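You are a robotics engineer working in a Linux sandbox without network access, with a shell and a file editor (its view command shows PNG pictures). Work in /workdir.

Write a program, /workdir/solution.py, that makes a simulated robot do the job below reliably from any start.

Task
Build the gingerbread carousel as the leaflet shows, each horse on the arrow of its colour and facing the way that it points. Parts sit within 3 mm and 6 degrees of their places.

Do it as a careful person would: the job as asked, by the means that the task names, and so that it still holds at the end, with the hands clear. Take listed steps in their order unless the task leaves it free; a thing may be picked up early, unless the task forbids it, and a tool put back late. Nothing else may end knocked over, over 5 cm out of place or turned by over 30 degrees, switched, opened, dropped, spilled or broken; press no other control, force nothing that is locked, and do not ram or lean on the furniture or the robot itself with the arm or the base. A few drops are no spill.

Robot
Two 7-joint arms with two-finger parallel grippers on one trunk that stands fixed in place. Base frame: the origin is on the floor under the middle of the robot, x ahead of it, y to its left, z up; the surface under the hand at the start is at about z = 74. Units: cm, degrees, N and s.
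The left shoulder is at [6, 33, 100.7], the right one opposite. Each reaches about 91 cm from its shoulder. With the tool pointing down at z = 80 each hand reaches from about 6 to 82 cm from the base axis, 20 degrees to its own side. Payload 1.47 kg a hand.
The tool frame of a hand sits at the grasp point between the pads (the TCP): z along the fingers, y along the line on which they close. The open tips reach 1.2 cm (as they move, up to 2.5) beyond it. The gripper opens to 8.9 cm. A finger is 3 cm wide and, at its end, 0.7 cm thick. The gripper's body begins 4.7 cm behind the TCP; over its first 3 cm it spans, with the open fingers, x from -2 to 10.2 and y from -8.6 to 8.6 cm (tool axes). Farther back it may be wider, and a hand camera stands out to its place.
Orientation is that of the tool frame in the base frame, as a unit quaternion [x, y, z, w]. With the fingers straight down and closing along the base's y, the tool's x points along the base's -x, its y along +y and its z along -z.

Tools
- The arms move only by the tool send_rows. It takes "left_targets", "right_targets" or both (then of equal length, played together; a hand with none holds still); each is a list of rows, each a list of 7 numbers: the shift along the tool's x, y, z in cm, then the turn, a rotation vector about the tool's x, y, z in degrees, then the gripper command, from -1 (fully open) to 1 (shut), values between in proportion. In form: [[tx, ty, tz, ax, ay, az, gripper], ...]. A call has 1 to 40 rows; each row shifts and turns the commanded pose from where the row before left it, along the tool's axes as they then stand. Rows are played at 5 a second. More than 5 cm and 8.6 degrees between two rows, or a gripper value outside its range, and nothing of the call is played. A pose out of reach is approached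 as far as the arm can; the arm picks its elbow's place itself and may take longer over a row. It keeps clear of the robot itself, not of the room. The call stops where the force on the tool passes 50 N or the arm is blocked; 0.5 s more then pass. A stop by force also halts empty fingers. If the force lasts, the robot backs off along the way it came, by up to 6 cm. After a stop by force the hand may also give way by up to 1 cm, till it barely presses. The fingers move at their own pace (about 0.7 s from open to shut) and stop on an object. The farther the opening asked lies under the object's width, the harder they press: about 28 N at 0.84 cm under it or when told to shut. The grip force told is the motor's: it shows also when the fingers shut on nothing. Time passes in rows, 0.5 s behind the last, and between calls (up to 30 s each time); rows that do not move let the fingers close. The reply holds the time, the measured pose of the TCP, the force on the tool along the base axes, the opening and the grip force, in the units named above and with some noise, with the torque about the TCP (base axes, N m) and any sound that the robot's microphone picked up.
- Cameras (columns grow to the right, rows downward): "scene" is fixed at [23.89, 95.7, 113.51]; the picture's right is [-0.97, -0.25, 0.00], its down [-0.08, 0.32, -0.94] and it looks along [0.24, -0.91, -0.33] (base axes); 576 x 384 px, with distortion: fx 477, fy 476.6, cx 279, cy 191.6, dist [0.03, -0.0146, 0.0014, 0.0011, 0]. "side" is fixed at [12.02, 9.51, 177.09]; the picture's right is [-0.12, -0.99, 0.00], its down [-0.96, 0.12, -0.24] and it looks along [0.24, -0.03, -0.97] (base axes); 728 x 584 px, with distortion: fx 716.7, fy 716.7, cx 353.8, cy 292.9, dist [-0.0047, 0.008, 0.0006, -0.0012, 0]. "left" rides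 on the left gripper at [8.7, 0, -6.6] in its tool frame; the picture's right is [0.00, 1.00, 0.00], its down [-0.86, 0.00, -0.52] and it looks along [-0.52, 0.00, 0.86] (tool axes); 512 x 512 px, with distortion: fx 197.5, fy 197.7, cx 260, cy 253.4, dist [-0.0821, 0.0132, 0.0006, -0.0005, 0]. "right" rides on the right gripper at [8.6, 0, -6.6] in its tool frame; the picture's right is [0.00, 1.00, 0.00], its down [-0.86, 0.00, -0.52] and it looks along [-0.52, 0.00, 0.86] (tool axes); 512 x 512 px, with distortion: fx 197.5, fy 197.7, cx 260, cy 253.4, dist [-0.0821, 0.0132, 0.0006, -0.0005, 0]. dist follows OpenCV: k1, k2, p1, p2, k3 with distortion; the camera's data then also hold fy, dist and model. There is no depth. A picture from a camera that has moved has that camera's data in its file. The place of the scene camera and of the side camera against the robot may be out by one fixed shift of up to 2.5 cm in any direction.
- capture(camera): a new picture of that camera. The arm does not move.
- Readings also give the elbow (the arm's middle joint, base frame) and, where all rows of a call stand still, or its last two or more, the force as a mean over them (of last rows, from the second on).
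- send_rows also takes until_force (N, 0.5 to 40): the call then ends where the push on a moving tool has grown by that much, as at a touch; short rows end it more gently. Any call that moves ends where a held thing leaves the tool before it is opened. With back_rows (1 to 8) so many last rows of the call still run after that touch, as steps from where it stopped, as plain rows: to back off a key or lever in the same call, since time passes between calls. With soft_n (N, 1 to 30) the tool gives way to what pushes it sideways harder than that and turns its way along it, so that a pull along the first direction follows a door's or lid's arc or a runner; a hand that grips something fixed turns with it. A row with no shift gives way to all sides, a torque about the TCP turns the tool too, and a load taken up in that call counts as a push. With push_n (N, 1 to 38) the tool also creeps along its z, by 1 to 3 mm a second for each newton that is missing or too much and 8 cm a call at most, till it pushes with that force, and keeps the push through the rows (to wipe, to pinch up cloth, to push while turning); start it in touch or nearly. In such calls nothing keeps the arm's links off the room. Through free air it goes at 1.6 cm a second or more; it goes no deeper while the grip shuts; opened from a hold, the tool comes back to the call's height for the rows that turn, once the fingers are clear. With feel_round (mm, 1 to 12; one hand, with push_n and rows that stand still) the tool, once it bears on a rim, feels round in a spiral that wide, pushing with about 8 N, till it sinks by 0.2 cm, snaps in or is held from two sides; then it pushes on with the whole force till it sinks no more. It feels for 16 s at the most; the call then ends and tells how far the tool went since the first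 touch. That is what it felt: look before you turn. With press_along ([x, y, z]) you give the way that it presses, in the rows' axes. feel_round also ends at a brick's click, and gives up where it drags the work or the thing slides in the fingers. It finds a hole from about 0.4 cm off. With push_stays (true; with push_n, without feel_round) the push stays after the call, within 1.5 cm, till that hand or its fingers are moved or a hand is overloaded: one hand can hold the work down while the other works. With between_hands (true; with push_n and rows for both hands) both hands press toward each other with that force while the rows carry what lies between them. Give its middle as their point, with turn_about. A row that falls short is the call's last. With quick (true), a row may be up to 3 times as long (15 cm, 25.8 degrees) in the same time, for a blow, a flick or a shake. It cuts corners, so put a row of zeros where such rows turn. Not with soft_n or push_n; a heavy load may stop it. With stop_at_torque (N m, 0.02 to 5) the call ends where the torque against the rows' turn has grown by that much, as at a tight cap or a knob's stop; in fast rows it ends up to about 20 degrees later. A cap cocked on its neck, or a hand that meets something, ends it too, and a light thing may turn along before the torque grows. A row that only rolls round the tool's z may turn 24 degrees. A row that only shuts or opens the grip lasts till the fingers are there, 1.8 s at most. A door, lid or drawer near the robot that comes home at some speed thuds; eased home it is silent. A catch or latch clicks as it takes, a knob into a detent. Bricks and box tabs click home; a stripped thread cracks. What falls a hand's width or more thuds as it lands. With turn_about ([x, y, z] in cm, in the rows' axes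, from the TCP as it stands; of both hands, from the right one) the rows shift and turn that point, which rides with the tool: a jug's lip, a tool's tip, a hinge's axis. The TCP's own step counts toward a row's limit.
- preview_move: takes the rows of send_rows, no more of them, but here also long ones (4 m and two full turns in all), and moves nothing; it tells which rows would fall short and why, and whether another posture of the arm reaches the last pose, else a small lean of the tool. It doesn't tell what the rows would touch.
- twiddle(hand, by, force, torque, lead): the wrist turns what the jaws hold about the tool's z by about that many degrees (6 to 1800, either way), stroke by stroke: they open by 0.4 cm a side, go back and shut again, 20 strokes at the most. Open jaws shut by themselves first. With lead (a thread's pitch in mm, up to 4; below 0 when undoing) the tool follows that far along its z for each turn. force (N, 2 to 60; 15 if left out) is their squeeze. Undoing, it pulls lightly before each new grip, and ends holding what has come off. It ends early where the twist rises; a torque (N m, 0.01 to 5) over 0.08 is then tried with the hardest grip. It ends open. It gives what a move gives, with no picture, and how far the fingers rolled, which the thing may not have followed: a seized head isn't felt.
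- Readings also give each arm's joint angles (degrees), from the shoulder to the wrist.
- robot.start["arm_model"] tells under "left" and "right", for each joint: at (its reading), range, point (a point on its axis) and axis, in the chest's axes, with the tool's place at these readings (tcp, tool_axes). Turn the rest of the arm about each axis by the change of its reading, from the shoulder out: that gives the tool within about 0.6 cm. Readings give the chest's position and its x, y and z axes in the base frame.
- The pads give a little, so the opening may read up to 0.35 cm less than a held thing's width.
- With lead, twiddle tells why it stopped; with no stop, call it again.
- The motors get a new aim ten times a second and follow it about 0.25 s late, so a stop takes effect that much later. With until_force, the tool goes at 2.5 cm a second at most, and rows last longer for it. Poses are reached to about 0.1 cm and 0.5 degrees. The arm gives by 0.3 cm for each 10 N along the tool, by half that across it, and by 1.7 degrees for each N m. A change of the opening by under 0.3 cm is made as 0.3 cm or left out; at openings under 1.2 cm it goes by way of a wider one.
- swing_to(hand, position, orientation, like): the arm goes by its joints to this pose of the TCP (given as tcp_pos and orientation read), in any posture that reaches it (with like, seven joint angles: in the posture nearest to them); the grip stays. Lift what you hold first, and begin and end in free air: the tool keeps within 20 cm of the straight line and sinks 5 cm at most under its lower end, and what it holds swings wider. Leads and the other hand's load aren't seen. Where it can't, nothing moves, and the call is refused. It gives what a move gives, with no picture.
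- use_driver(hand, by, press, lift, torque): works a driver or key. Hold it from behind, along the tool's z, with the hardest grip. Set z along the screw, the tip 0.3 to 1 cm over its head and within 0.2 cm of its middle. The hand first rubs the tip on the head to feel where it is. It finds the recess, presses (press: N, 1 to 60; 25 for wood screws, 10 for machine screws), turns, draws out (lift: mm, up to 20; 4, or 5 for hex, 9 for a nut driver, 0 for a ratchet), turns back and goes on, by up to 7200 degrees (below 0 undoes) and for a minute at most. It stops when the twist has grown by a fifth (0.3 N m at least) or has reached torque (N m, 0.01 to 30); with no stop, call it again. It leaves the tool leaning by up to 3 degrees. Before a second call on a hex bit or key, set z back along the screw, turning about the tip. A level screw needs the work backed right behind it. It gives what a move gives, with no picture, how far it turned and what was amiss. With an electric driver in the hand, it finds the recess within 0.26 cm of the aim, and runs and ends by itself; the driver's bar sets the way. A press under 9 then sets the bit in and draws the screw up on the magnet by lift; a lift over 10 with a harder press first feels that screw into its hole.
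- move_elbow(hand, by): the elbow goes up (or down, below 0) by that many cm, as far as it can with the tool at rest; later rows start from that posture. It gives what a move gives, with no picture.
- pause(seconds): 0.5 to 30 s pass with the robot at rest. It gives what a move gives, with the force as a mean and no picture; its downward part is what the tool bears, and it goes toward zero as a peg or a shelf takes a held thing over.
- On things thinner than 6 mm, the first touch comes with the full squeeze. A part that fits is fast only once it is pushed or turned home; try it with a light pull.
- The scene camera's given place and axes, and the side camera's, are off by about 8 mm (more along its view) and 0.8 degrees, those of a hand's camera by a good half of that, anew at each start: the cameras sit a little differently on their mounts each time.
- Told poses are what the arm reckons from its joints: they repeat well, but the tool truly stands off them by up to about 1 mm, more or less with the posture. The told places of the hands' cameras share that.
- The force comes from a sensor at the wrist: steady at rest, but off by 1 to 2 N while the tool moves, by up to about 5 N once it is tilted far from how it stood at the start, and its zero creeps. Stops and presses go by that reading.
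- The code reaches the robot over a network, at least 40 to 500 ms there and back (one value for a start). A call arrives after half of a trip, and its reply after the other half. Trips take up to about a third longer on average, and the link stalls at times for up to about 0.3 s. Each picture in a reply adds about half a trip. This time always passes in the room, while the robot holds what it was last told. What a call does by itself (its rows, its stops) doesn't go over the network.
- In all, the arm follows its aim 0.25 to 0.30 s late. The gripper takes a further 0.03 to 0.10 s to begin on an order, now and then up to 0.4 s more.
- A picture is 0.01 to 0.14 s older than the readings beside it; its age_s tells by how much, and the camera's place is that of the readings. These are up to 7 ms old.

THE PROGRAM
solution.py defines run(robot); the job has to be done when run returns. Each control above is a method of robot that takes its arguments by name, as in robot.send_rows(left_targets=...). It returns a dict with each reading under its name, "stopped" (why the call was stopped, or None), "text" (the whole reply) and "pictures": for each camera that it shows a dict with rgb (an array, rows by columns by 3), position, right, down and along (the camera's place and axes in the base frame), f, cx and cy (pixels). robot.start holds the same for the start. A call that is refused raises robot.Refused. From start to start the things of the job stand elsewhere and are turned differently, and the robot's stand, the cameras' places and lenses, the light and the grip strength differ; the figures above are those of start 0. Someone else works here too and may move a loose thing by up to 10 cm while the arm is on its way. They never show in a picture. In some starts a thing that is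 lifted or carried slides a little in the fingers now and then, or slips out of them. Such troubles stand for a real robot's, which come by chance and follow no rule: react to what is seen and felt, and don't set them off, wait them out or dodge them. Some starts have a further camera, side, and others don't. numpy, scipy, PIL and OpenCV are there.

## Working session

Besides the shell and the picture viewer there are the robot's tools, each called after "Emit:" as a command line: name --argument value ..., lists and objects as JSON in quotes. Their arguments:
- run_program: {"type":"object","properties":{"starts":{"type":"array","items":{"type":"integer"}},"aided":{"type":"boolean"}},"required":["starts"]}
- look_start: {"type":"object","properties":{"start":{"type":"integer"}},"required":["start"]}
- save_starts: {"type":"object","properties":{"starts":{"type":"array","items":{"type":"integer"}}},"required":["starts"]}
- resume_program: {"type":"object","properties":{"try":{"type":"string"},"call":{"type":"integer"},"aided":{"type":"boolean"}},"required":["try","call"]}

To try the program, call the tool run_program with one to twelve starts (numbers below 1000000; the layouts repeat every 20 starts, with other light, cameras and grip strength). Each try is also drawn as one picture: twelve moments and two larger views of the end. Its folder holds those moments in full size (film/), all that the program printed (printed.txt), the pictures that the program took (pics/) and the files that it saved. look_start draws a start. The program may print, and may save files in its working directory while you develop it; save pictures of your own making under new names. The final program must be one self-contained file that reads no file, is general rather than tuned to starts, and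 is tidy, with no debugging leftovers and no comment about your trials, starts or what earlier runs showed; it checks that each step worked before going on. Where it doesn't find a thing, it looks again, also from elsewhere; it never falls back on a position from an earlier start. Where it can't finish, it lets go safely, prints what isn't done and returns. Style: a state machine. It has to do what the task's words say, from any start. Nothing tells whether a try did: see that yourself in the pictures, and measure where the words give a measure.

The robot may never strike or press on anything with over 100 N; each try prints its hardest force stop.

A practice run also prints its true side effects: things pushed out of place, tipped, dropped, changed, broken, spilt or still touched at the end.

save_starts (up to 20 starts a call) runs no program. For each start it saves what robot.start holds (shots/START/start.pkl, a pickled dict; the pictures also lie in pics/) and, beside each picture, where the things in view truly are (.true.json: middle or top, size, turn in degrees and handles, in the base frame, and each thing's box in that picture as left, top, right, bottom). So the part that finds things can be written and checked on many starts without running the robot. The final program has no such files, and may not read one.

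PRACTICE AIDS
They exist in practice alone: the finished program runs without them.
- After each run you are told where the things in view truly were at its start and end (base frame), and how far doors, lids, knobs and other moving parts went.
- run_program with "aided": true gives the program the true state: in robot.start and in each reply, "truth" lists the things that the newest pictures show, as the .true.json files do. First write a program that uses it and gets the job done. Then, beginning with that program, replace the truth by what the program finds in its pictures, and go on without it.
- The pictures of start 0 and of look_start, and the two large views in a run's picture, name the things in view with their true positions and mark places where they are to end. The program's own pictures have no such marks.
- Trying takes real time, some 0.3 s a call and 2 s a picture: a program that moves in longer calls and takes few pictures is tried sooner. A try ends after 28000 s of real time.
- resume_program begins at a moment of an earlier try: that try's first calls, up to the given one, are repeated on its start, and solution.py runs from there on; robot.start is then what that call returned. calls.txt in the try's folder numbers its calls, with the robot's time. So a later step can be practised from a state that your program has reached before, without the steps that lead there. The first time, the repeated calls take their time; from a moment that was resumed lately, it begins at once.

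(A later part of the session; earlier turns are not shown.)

```bash
cd /workdir && cat runs/009_start7/trace.txt | cut -c1-220
```

```text
#1 t3.3 [] swing_to left 0  [35.05, 44.99, 107.96] F[0.0, -0.1, 0.1] o8.9 g0.1  
#2 t9.3 [cal] swing_to right 0  [43.26, 2.6, 98.39] F[0.6, 0.0, 0.0] o8.9 g0.2  
#4 t12.8 [cal] swing_to right 0  [41.17, -8.59, 99.01] F[0.2, -0.6, 0.0] o8.9 g0.0  
#6 t14.8 [cal] swing_to right 0  [34.78, -7.12, 99.69] F[0.2, -0.1, 0.0] o8.9 g0.1  
#8 t16.7 [cal] swing_to right 0  [34.05, -0.65, 99.03] F[-0.2, 0.0, -0.3] o8.9 g0.1  
#10 t19.4 [cal] swing_to right 0  [44.04, -1.6, 97.36] F[-0.3, -0.2, -0.6] o8.9 g0.1  
#12 t21.7 [cal] swing_to right 0  [37.7, 0.61, 102.68] F[0.0, 0.0, -0.1] o8.9 g0.0  
   cal [-0.321 -0.3   -0.69  -0.084 -0.09  -0.108] [48.169  4.706 78.523] 0.5564137661965258
#14 t26.7 [horse] swing_to right 0  [51.51, -12.79, 92.14] F[0.1, -0.2, -0.1] o8.9 g0.1  
#15 t28.3 [horse] send_rows right 2  [51.43, -12.82, 86.12] F[0.2, 0.0, -0.2] o1.95 g0.0  
   found 0.4678124152123928 0.56890637 [-0.192 -0.025 -0.001] [ 0.008 -0.025 -0.001  0.     0.    -0.428]
#17 t30.4 [horse] send_rows right 6  [51.29, -12.86, 81.76] F[0.1, -0.1, -0.1] o1.95 g0.1  
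#18 t31.5 [horse] send_rows right 1  [51.28, -12.86, 81.74] F[0.0, 0.0, 0.0] o0.9 g3.2  
   grasp [0.017 0.017 5.618]
#19 t33.8 [horse] send_rows right 8  [51.22, -12.91, 95.72] F[0.4, -0.2, 0.0] o0.9 g3.2  
#20 t35.4 [horse] swing_to right 0  [46.24, -1.36, 95.15] F[0.2, -0.3, -0.1] o0.9 g2.8  
#21 t37.1 [horse] send_rows right 5  [46.28, -1.37, 85.66] F[0.4, 0.0, -0.2] o0.9 g2.8  
   held 0.7 66 [0.053 0.013 0.037 0.735 1.22  0.015] base 0.92 587 [-0.025  0.014 -0.007  0.012  0.064  0.009]
#23 t39.2 [horse] send_rows right 5  [46.22, -1.35, 84.37] F[0.0, -0.2, -0.1] o0.9 g2.8  
#24 t43.1 [horse] send_rows right 17 {'until_force': 3} [46.26, -1.31, 82.36] F[-0.1, -0.4, 0.0] o0.9 g2.6 stopped in row 17 (right hand): the force on the tool changed by as much as was asked; the commanded pose now lie
   PROBE (0, 0) dy 0.25 above [0.013 0.009 0.273] end [ 0.04   0.059 -1.737] F [-0.1 -0.4  0. ]
#25 t45.2 [horse] send_rows right 7  [46.19, -1.4, 85.57] F[0.2, -0.3, -0.1] o0.9 g2.0  
   held 0.47 65 [ 0.039  0.045 -0.053  0.201  0.346  0.12 ] base 0.94 586 [-0.014  0.002  0.007  0.022  0.051  0.032]
#27 t47.0 [horse] send_rows right 4  [46.2, -1.32, 84.54] F[0.1, -0.3, -0.2] o0.9 g2.4  
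#28 t51.5 [horse] send_rows right 17 {'until_force': 3} [46.29, -1.31, 82.12] F[0.0, -0.6, 0.5] o0.9 g2.9 stopped in row 17 (right hand): the force on the tool changed by as much as was asked; the commanded pose now lies
   PROBE (0, 0.05) dy 0.17 above [-0.044  0.071  0.341] end [ 0.029  0.094 -2.079] F [ 0.  -0.6  0.5]
#29 t53.8 [horse] send_rows right 8  [46.32, -1.3, 85.76] F[-0.3, -0.3, -0.1] o0.9 g2.4  
   held 0.36 61 [ 0.102 -0.015 -0.131 -0.081  0.787 -0.043] base 0.9 582 [-0.018  0.008  0.018  0.028  0.069  0.021]
#31 t55.9 [horse] send_rows right 5  [46.14, -1.36, 84.54] F[0.0, -0.4, 0.0] o0.9 g3.0  
#32 t59.9 [horse] send_rows right 17 {'until_force': 3} [46.12, -1.34, 82.07] F[0.3, -0.2, 1.1] o0.9 g2.3  
   PROBE (0, -0.05) dy 0.32 above [-0.02  -0.048  0.251] end [-0.045 -0.035 -2.219] F [ 0.3 -0.2  1.1]
#33 t62.2 [horse] send_rows right 8  [46.07, -1.37, 85.68] F[0.1, -0.3, -0.1] o0.9 g2.6  
   held 0.46 62 [ 0.067  0.076 -0.078  0.468  0.344  0.121] base 0.93 587 [-0.     0.013  0.017  0.023  0.079  0.012]
#35 t64.2 [horse] send_rows right 5  [46.25, -1.28, 84.52] F[0.2, -0.4, 0.0] o0.9 g2.7  
#36 t67.1 [horse] send_rows right 17 {'until_force': 3} [46.27, -1.28, 83.28] F[0.1, -0.6, 0.0] o0.9 g2.7 stopped in row 11 (right hand): the force on the tool changed by as much as was asked; the commanded pose now lies
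   PROBE (0, 0.1) dy -0.32 above [0.012 0.141 0.284] end [ 0.031  0.147 -0.956] F [ 0.1 -0.6  0. ]
#37 t68.8 [horse] send_rows right 5  [46.23, -1.33, 85.78] F[-0.2, -0.8, 0.0] o0.9 g2.6  
   held 0.42 65 [-0.034  0.021  0.032  0.205  0.069  0.098] base 0.93 592 [-0.036  0.033  0.005  0.052  0.076  0.026]
#39 t70.8 [horse] send_rows right 5  [46.3, -1.44, 84.43] F[0.0, -0.2, 0.1] o0.9 g2.5  
#40 t74.9 [horse] send_rows right 17 {'until_force': 3} [46.3, -1.4, 81.92] F[0.0, -0.1, 1.7] o0.9 g2.6  
   PROBE (0, -0.1) dy -0.29 above [ 0.033 -0.062  0.319] end [ 0.021 -0.024 -2.191] F [ 0.  -0.1  1.7]
#41 t77.2 [horse] send_rows right 8  [46.26, -1.46, 85.6] F[0.2, -0.3, 0.0] o0.83 g2.9  
   held 0.46 66 [-0.012  0.069  0.044  0.607  0.128  0.086] base 0.93 585 [-0.006  0.014  0.015  0.026  0.067  0.018]
#43 t79.2 [horse] send_rows right 5  [46.35, -1.23, 84.31] F[0.1, -0.3, 0.0] o0.83 g2.7  
#44 t81.7 [horse] send_rows right 17 {'until_force': 3} [46.33, -1.25, 83.39] F[0.2, -0.2, -0.2] o0.83 g1.9 stopped in row 10 (right hand): the force on the tool changed by as much as was asked; the commanded pose now li
   PROBE (0, 0.16) dy 0.19 above [0.008 0.21  0.199] end [-0.005  0.185 -0.721] F [ 0.2 -0.2 -0.2]
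#45 t83.4 [horse] send_rows right 5  [46.29, -1.28, 85.6] F[0.1, -0.5, -0.1] o0.83 g2.1  
   held 0.34 66 [ 0.103  0.014 -0.197 -0.204  0.283  0.007] base 0.93 582 [-0.002  0.032  0.004  0.025  0.077  0.027]
#47 t85.4 [horse] send_rows right 4  [46.19, -1.45, 84.66] F[0.0, -0.6, 0.1] o0.83 g2.5  
#48 t89.7 [horse] send_rows right 17 {'until_force': 3} [46.18, -1.4, 82.16] F[0.4, 0.5, -0.6] o0.9 g2.9 stopped in row 17 (right hand): the force on the tool changed by as much as was asked; the commanded pose now lies 
   PROBE (0, -0.16) dy 0.28 above [ 0.046 -0.119  0.318] end [ 0.02  -0.062 -2.182] F [ 0.4  0.5 -0.6]
#49 t91.9 [horse] send_rows right 8  [46.17, -1.48, 85.83] F[-0.3, -0.4, -0.3] o0.83 g2.0  
   held 0.25 64 [ 0.117  0.084 -0.172  0.476  0.354  0.193] base 0.92 589 [-0.016 -0.001  0.01   0.032  0.063  0.041]
#51 t94.0 [horse] send_rows right 5  [46.29, -1.45, 84.69] F[-0.1, -0.3, 0.2] o0.83 g1.9  
#52 t98.2 [horse] send_rows right 17 {'until_force': 3} [46.29, -1.44, 82.08] F[0.2, -0.1, -0.1] o0.83 g1.9  
   PROBE (0.15, 0) dy -0.37 above [0.147 0.014 0.368] end [ 0.144  0.023 -2.242] F [ 0.2 -0.1 -0.1]
#53 t100.5 [horse] send_rows right 8  [46.3, -1.44, 85.92] F[0.0, -0.5, -0.1] o0.83 g1.9  
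   held 0.31 65 [-0.045  0.041  0.032  0.378 -0.051  0.072] base 0.92 581 [-0.018 -0.001  0.01   0.021  0.06   0.027]
#55 t102.5 [horse] send_rows right 5  [46.13, -1.39, 84.36] F[0.1, -0.4, -0.1] o0.83 g2.5  
#56 t106.6 [horse] send_rows right 17 {'until_force': 3} [46.17, -1.4, 81.75] F[0.1, -0.1, 0.4] o0.83 g1.8  
   PROBE (-0.15, 0) dy 0.21 above [-0.183 -0.017  0.242] end [-0.142 -0.015 -2.368] F [ 0.1 -0.1  0.4]
#57 t108.9 [horse] send_rows right 8  [46.13, -1.43, 85.69] F[0.2, -0.9, -0.3] o0.83 g2.4  
   held 0.37 67 [ 0.079  0.072 -0.144  0.374  0.212  0.187] base 0.93 587 [-0.027  0.011  0.005  0.021  0.061  0.026]
#59 t110.9 [horse] send_rows right 5  [46.16, -1.41, 84.58] F[0.0, -0.5, -0.1] o0.83 g2.9  
#60 t115.0 [horse] send_rows right 17 {'until_force': 3} [46.18, -1.39, 81.99] F[0.3, -0.1, 0.0] o0.83 g2.0  
   PROBE (0.0, 0.0) dy 0.09 above [0.009 0.01  0.291] end [ 0.011  0.033 -2.3  ] F [ 0.3 -0.1  0. ]
#61 t116.0 [horse] send_rows right 1  [46.17, -1.39, 81.99] F[0.1, -0.5, 0.1] o2.24 g0.1  
#62 t118.1 [horse] send_rows right 7  [46.15, -1.41, 94.99] F[-0.1, -0.7, -0.4] o2.24 g0.0  
   after 0.5990256 [-0.058  0.013  0.414  0.238 -1.652  0.   ]
#64 t120.0 [stick] swing_to right 0  [36.99, -17.16, 94.51] F[-0.2, -0.5, 0.3] o2.24 g0.0  
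#65 t120.8 [stick] send_rows right 1  [37.06, -17.11, 92.56] F[0.1, -0.6, 0.1] o2.24 g0.1  
   found 0.11055339952620741 0.5674104 [-0.013  0.012  0.001] [-0.113  0.312  0.001  0.     0.     0.   ]
#67 t122.9 [stick] send_rows right 6  [37.06, -17.09, 87.12] F[0.1, -0.5, 0.2] o2.24 g0.0  
#68 t124.0 [stick] send_rows right 1  [37.06, -17.09, 87.13] F[0.0, -0.4, 0.5] o0.99 g7.2  
   grasp [ 0.01  -0.024 10.206]
#69 t126.3 [stick] send_rows right 8  [36.98, -17.1, 99.07] F[0.0, -0.5, -0.3] o0.99 g7.1  
#70 t127.9 [stick] swing_to right 0  [50.77, -2.72, 99.66] F[0.1, 0.0, 0.0] o0.99 g7.1  
#71 t129.6 [stick] send_rows right 5  [50.67, -2.66, 90.27] F[0.1, -0.2, 0.0] o0.99 g7.4  
   held 0.72 65 [ 0.088 -0.025  0.011  0.217  0.092  0.   ] base 0.92 448 [-0.016  0.03  -0.018  0.038  0.041 -0.043]
#73 t131.7 [stick] send_rows right 5  [50.64, -2.71, 88.88] F[-0.1, -0.4, -0.2] o0.99 g7.1  
#74 t135.1 [stick] send_rows right 17 {'until_force': 3} [50.71, -2.65, 87.13] F[-0.2, -0.2, 0.4] o0.99 g6.4 stopped in row 14 (right hand): the force on the tool changed by as much as was asked; the commanded pose now l
   PROBE (0, 0) dy 0 above [ 0.027 -0.091  0.187] end [ 0.097 -0.031 -1.563] F [-0.2 -0.2  0.4]
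#75 t137.2 [stick] send_rows right 7  [50.65, -2.67, 90.29] F[-0.1, -0.2, -0.4] o0.99 g6.8  
   held 0.72 66 [ 0.153 -0.025  0.017  0.135 -0.129  0.   ] base 0.94 448 [-0.014  0.028 -0.025  0.046  0.026 -0.023]
#77 t139.3 [stick] send_rows right 5  [50.49, -2.57, 88.84] F[-0.1, -0.1, -0.1] o0.99 g7.1  
#78 t142.6 [stick] send_rows right 17 {'until_force': 3} [50.55, -2.57, 87.13] F[0.3, -0.3, 0.2] o0.99 g6.9 stopped in row 14 (right hand): the force on the tool changed by as much as was asked; the commanded pose now li
   PROBE (0, 0.05) dy 0 above [-0.062  0.052  0.161] end [ 0.018  0.052 -1.549] F [ 0.3 -0.3  0.2]
#79 t144.7 [stick] send_rows right 7  [50.47, -2.58, 90.21] F[-0.2, -0.4, -0.1] o0.99 g6.4  
   held 0.72 66 [ 0.244 -0.101 -0.017 -0.101  0.184  0.   ] base 0.92 450 [-0.014 -0.007 -0.006  0.057  0.063 -0.027]
#81 t146.8 [stick] send_rows right 5  [50.5, -2.67, 88.99] F[0.1, -0.3, 0.1] o0.99 g7.0  
#82 t150.4 [stick] send_rows right 17 {'until_force': 3} [50.51, -2.64, 87.11] F[0.1, -0.1, 0.6] o0.99 g6.8 stopped in row 15 (right hand): the force on the tool changed by as much as was asked; the commanded pose now li
   PROBE (0, -0.05) dy 0 above [ 0.04  -0.087  0.26 ] end [ 0.05  -0.057 -1.62 ] F [ 0.1 -0.1  0.6]
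#83 t152.5 [stick] send_rows right 7  [50.47, -2.66, 90.32] F[0.0, -0.1, -0.2] o0.99 g6.9  
   held 0.73 67 [ 0.245 -0.068 -0.019 -0.024  0.285  0.   ] base 0.9 453 [-0.004  0.008 -0.     0.056  0.069  0.004]
#85 t154.6 [stick] send_rows right 5  [50.48, -2.5, 89.01] F[-0.2, -0.2, -0.1] o0.99 g7.2  
#86 t156.3 [stick] send_rows right 17 {'until_force': 3} [50.45, -2.54, 88.55] F[0.0, 0.0, -0.3] o0.99 g7.1 stopped in row 6 (right hand): the force on the tool changed by as much as was asked; the commanded pose now lie
   PROBE (0, 0.1) dy 0 above [0.006 0.1   0.273] end [-0.024  0.06  -0.187] F [ 0.   0.  -0.3]
#87 t157.8 [stick] send_rows right 4  [50.49, -2.51, 90.25] F[0.0, -0.1, -0.2] o0.99 g6.4  
   held 0.71 67 [ 0.234 -0.102 -0.026 -0.126  0.273  0.   ] base 0.93 454 [-0.025  0.013 -0.014  0.066  0.032 -0.024]
#89 t159.9 [stick] send_rows right 5  [50.4, -2.66, 89.02] F[0.1, -0.2, -0.1] o0.99 g7.1  
#90 t163.8 [stick] send_rows right 17 {'until_force': 3} [50.42, -2.63, 87.12] F[0.3, -0.3, 0.8] o0.99 g6.7 stopped in row 16 (right hand): the force on the tool changed by as much as was asked; the commanded pose now li
   PROBE (0, -0.1) dy 0 above [-0.06  -0.099  0.289] end [-0.04  -0.069 -1.611] F [ 0.3 -0.3  0.8]
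#91 t165.8 [stick] send_rows right 7  [50.43, -2.67, 90.22] F[-0.3, -0.2, -0.2] o0.99 g7.0  
   held 0.71 66 [ 0.29  -0.067 -0.015 -0.116  0.161  0.   ] base 0.93 454 [-0.027  0.023  0.001  0.044  0.06  -0.017]
#93 t167.9 [stick] send_rows right 5  [50.34, -2.47, 89.01] F[0.0, -0.1, -0.1] o0.99 g6.6  
#94 t169.4 [stick] send_rows right 17 {'until_force': 3} [50.39, -2.42, 88.79] F[0.1, 0.0, 1.1] o0.99 g7.2 stopped in row 5 (right hand): the force on the tool changed by as much as was asked; the commanded pose now lies
   PROBE (0, 0.16) dy 0 above [-0.062  0.118  0.273] end [-0.012  0.168  0.053] F [0.1 0.  1.1]
#95 t170.7 [stick] send_rows right 3  [50.34, -2.48, 90.21] F[-0.1, -0.1, -0.2] o0.99 g6.9  
   held 0.68 66 [ 0.257 -0.056 -0.    -0.12  -0.046  0.   ] base 0.91 458 [-0.009  0.014  0.005  0.056  0.049  0.003]
#97 t172.7 [stick] send_rows right 5  [50.44, -2.77, 89.02] F[0.2, -0.1, 0.0] o0.99 g7.1  
#98 t176.4 [stick] send_rows right 17 {'until_force': 3} [50.51, -2.73, 87.23] F[0.4, 0.4, 0.7] o0.99 g7.1 stopped in row 15 (right hand): the force on the tool changed by as much as was asked; the commanded pose now lie
   PROBE (0, -0.16) dy 0 above [-0.017 -0.165  0.295] end [ 0.074 -0.104 -1.495] F [0.4 0.4 0.7]
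#99 t178.2 [stick] send_rows right 6  [50.45, -2.74, 90.21] F[0.0, -0.3, -0.1] o0.96 g6.2  
   held 0.77 67 [ 0.241 -0.023  0.011  0.082 -0.19   0.   ] base 0.94 453 [-0.015  0.012 -0.004  0.078  0.002 -0.02 ]
#101 t180.2 [stick] send_rows right 5  [50.59, -2.68, 88.98] F[-0.2, -0.3, 0.0] o0.96 g6.6  
#102 t183.6 [stick] send_rows right 17 {'until_force': 3} [50.57, -2.67, 87.19] F[-0.2, 0.0, 0.5] o0.96 g6.5 stopped in row 14 (right hand): the force on the tool changed by as much as was asked; the commanded pose now l
   PROBE (0.1, 0) dy 0 above [ 0.125 -0.038  0.275] end [ 0.126 -0.007 -1.514] F [-0.2  0.   0.5]
#103 t185.7 [stick] send_rows right 7  [50.56, -2.7, 90.24] F[-0.1, 0.0, -0.1] o0.96 g7.1  
   held 0.68 65 [ 0.169 -0.035  0.01   0.082 -0.067  0.   ] base 0.89 451 [-0.036  0.015 -0.011  0.042  0.06  -0.004]
#105 t187.8 [stick] send_rows right 5  [50.39, -2.64, 89.01] F[-0.1, -0.2, -0.1] o0.96 g7.0  
#106 t191.3 [stick] send_rows right 17 {'until_force': 3} [50.45, -2.61, 87.21] F[-0.1, -0.4, 0.6] o0.96 g7.2 stopped in row 15 (right hand): the force on the tool changed by as much as was asked; the commanded pose now 
   PROBE (-0.1, 0) dy 0 above [-0.128 -0.015  0.309] end [-0.068  0.015 -1.491] F [-0.1 -0.4  0.6]
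#107 t193.2 [stick] send_rows right 6  [50.39, -2.65, 90.22] F[-0.2, -0.5, -0.2] o0.96 g6.2  
   held 0.61 66 [ 0.301 -0.076 -0.021 -0.106  0.141  0.   ] base 0.93 458 [-0.025  0.014  0.004  0.057  0.087  0.001]
#109 t195.2 [stick] send_rows right 5  [50.57, -2.57, 88.97] F[-0.2, -0.4, -0.1] o0.96 g6.3  
#110 t196.8 [stick] send_rows right 17 {'until_force': 3} [50.63, -2.53, 88.77] F[0.1, 0.0, 0.6] o0.96 g6.4 stopped in row 5 (right hand): the force on the tool changed by as much as was asked; the commanded pose now lie
   PROBE (0.2, 0) dy 0 above [0.174 0.017 0.227] end [0.234 0.057 0.027] F [0.1 0.  0.6]
#111 t198.1 [stick] send_rows right 3  [50.59, -2.56, 90.27] F[-0.2, -0.5, -0.5] o0.96 g6.8  
   held 0.72 66 [ 0.328 -0.095 -0.021 -0.054  0.17   0.   ] base 0.92 448 [-0.019  0.005  0.008  0.048  0.07  -0.001]
#113 t200.1 [stick] send_rows right 5  [50.12, -2.63, 89.01] F[-0.3, -0.3, -0.1] o0.96 g6.5  
#114 t201.7 [stick] send_rows right 17 {'until_force': 3} [50.21, -2.58, 88.78] F[0.0, -0.3, 1.1] o0.96 g6.9 stopped in row 5 (right hand): the force on the tool changed by as much as was asked; the commanded pose now li
   PROBE (-0.2, 0) dy 0 above [-0.255 -0.053  0.261] end [-0.165 -0.003  0.031] F [ 0.  -0.3  1.1]
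#115 t203.0 [stick] send_rows right 3  [50.1, -2.64, 90.24] F[-0.2, -0.3, -0.4] o0.96 g7.3  
   held 0.57 66 [ 0.078 -0.092  0.013 -0.171 -0.085  0.   ] base 0.94 462 [-0.031  0.014 -0.004  0.055  0.057  0.002]
#117 t205.0 [stick] send_rows right 5  [50.69, -2.53, 88.98] F[0.1, -0.3, 0.0] o0.96 g6.9  
#118 t206.4 [stick] send_rows right 17 {'until_force': 3} [50.69, -2.54, 88.77] F[-0.4, -0.5, 0.1] o0.96 g7.1 stopped in row 4 (right hand): the force on the tool changed by as much as was asked; the commanded pose now l
   PROBE (0.0, 0.0) dy 0 above [0.077 0.036 0.277] end [0.077 0.026 0.067] F [-0.4 -0.5  0.1]
#119 t207.4 [stick] send_rows right 1  [50.69, -2.54, 88.77] F[-0.4, -0.4, -0.2] o2.21 g0.1  
#120 t209.5 [stick] send_rows right 7  [50.61, -2.57, 101.75] F[-0.1, -0.3, -0.1] o2.21 g0.1  
   after 0.26967734 [ 0.031 -0.    -0.032  0.367  0.18   0.   ]
```

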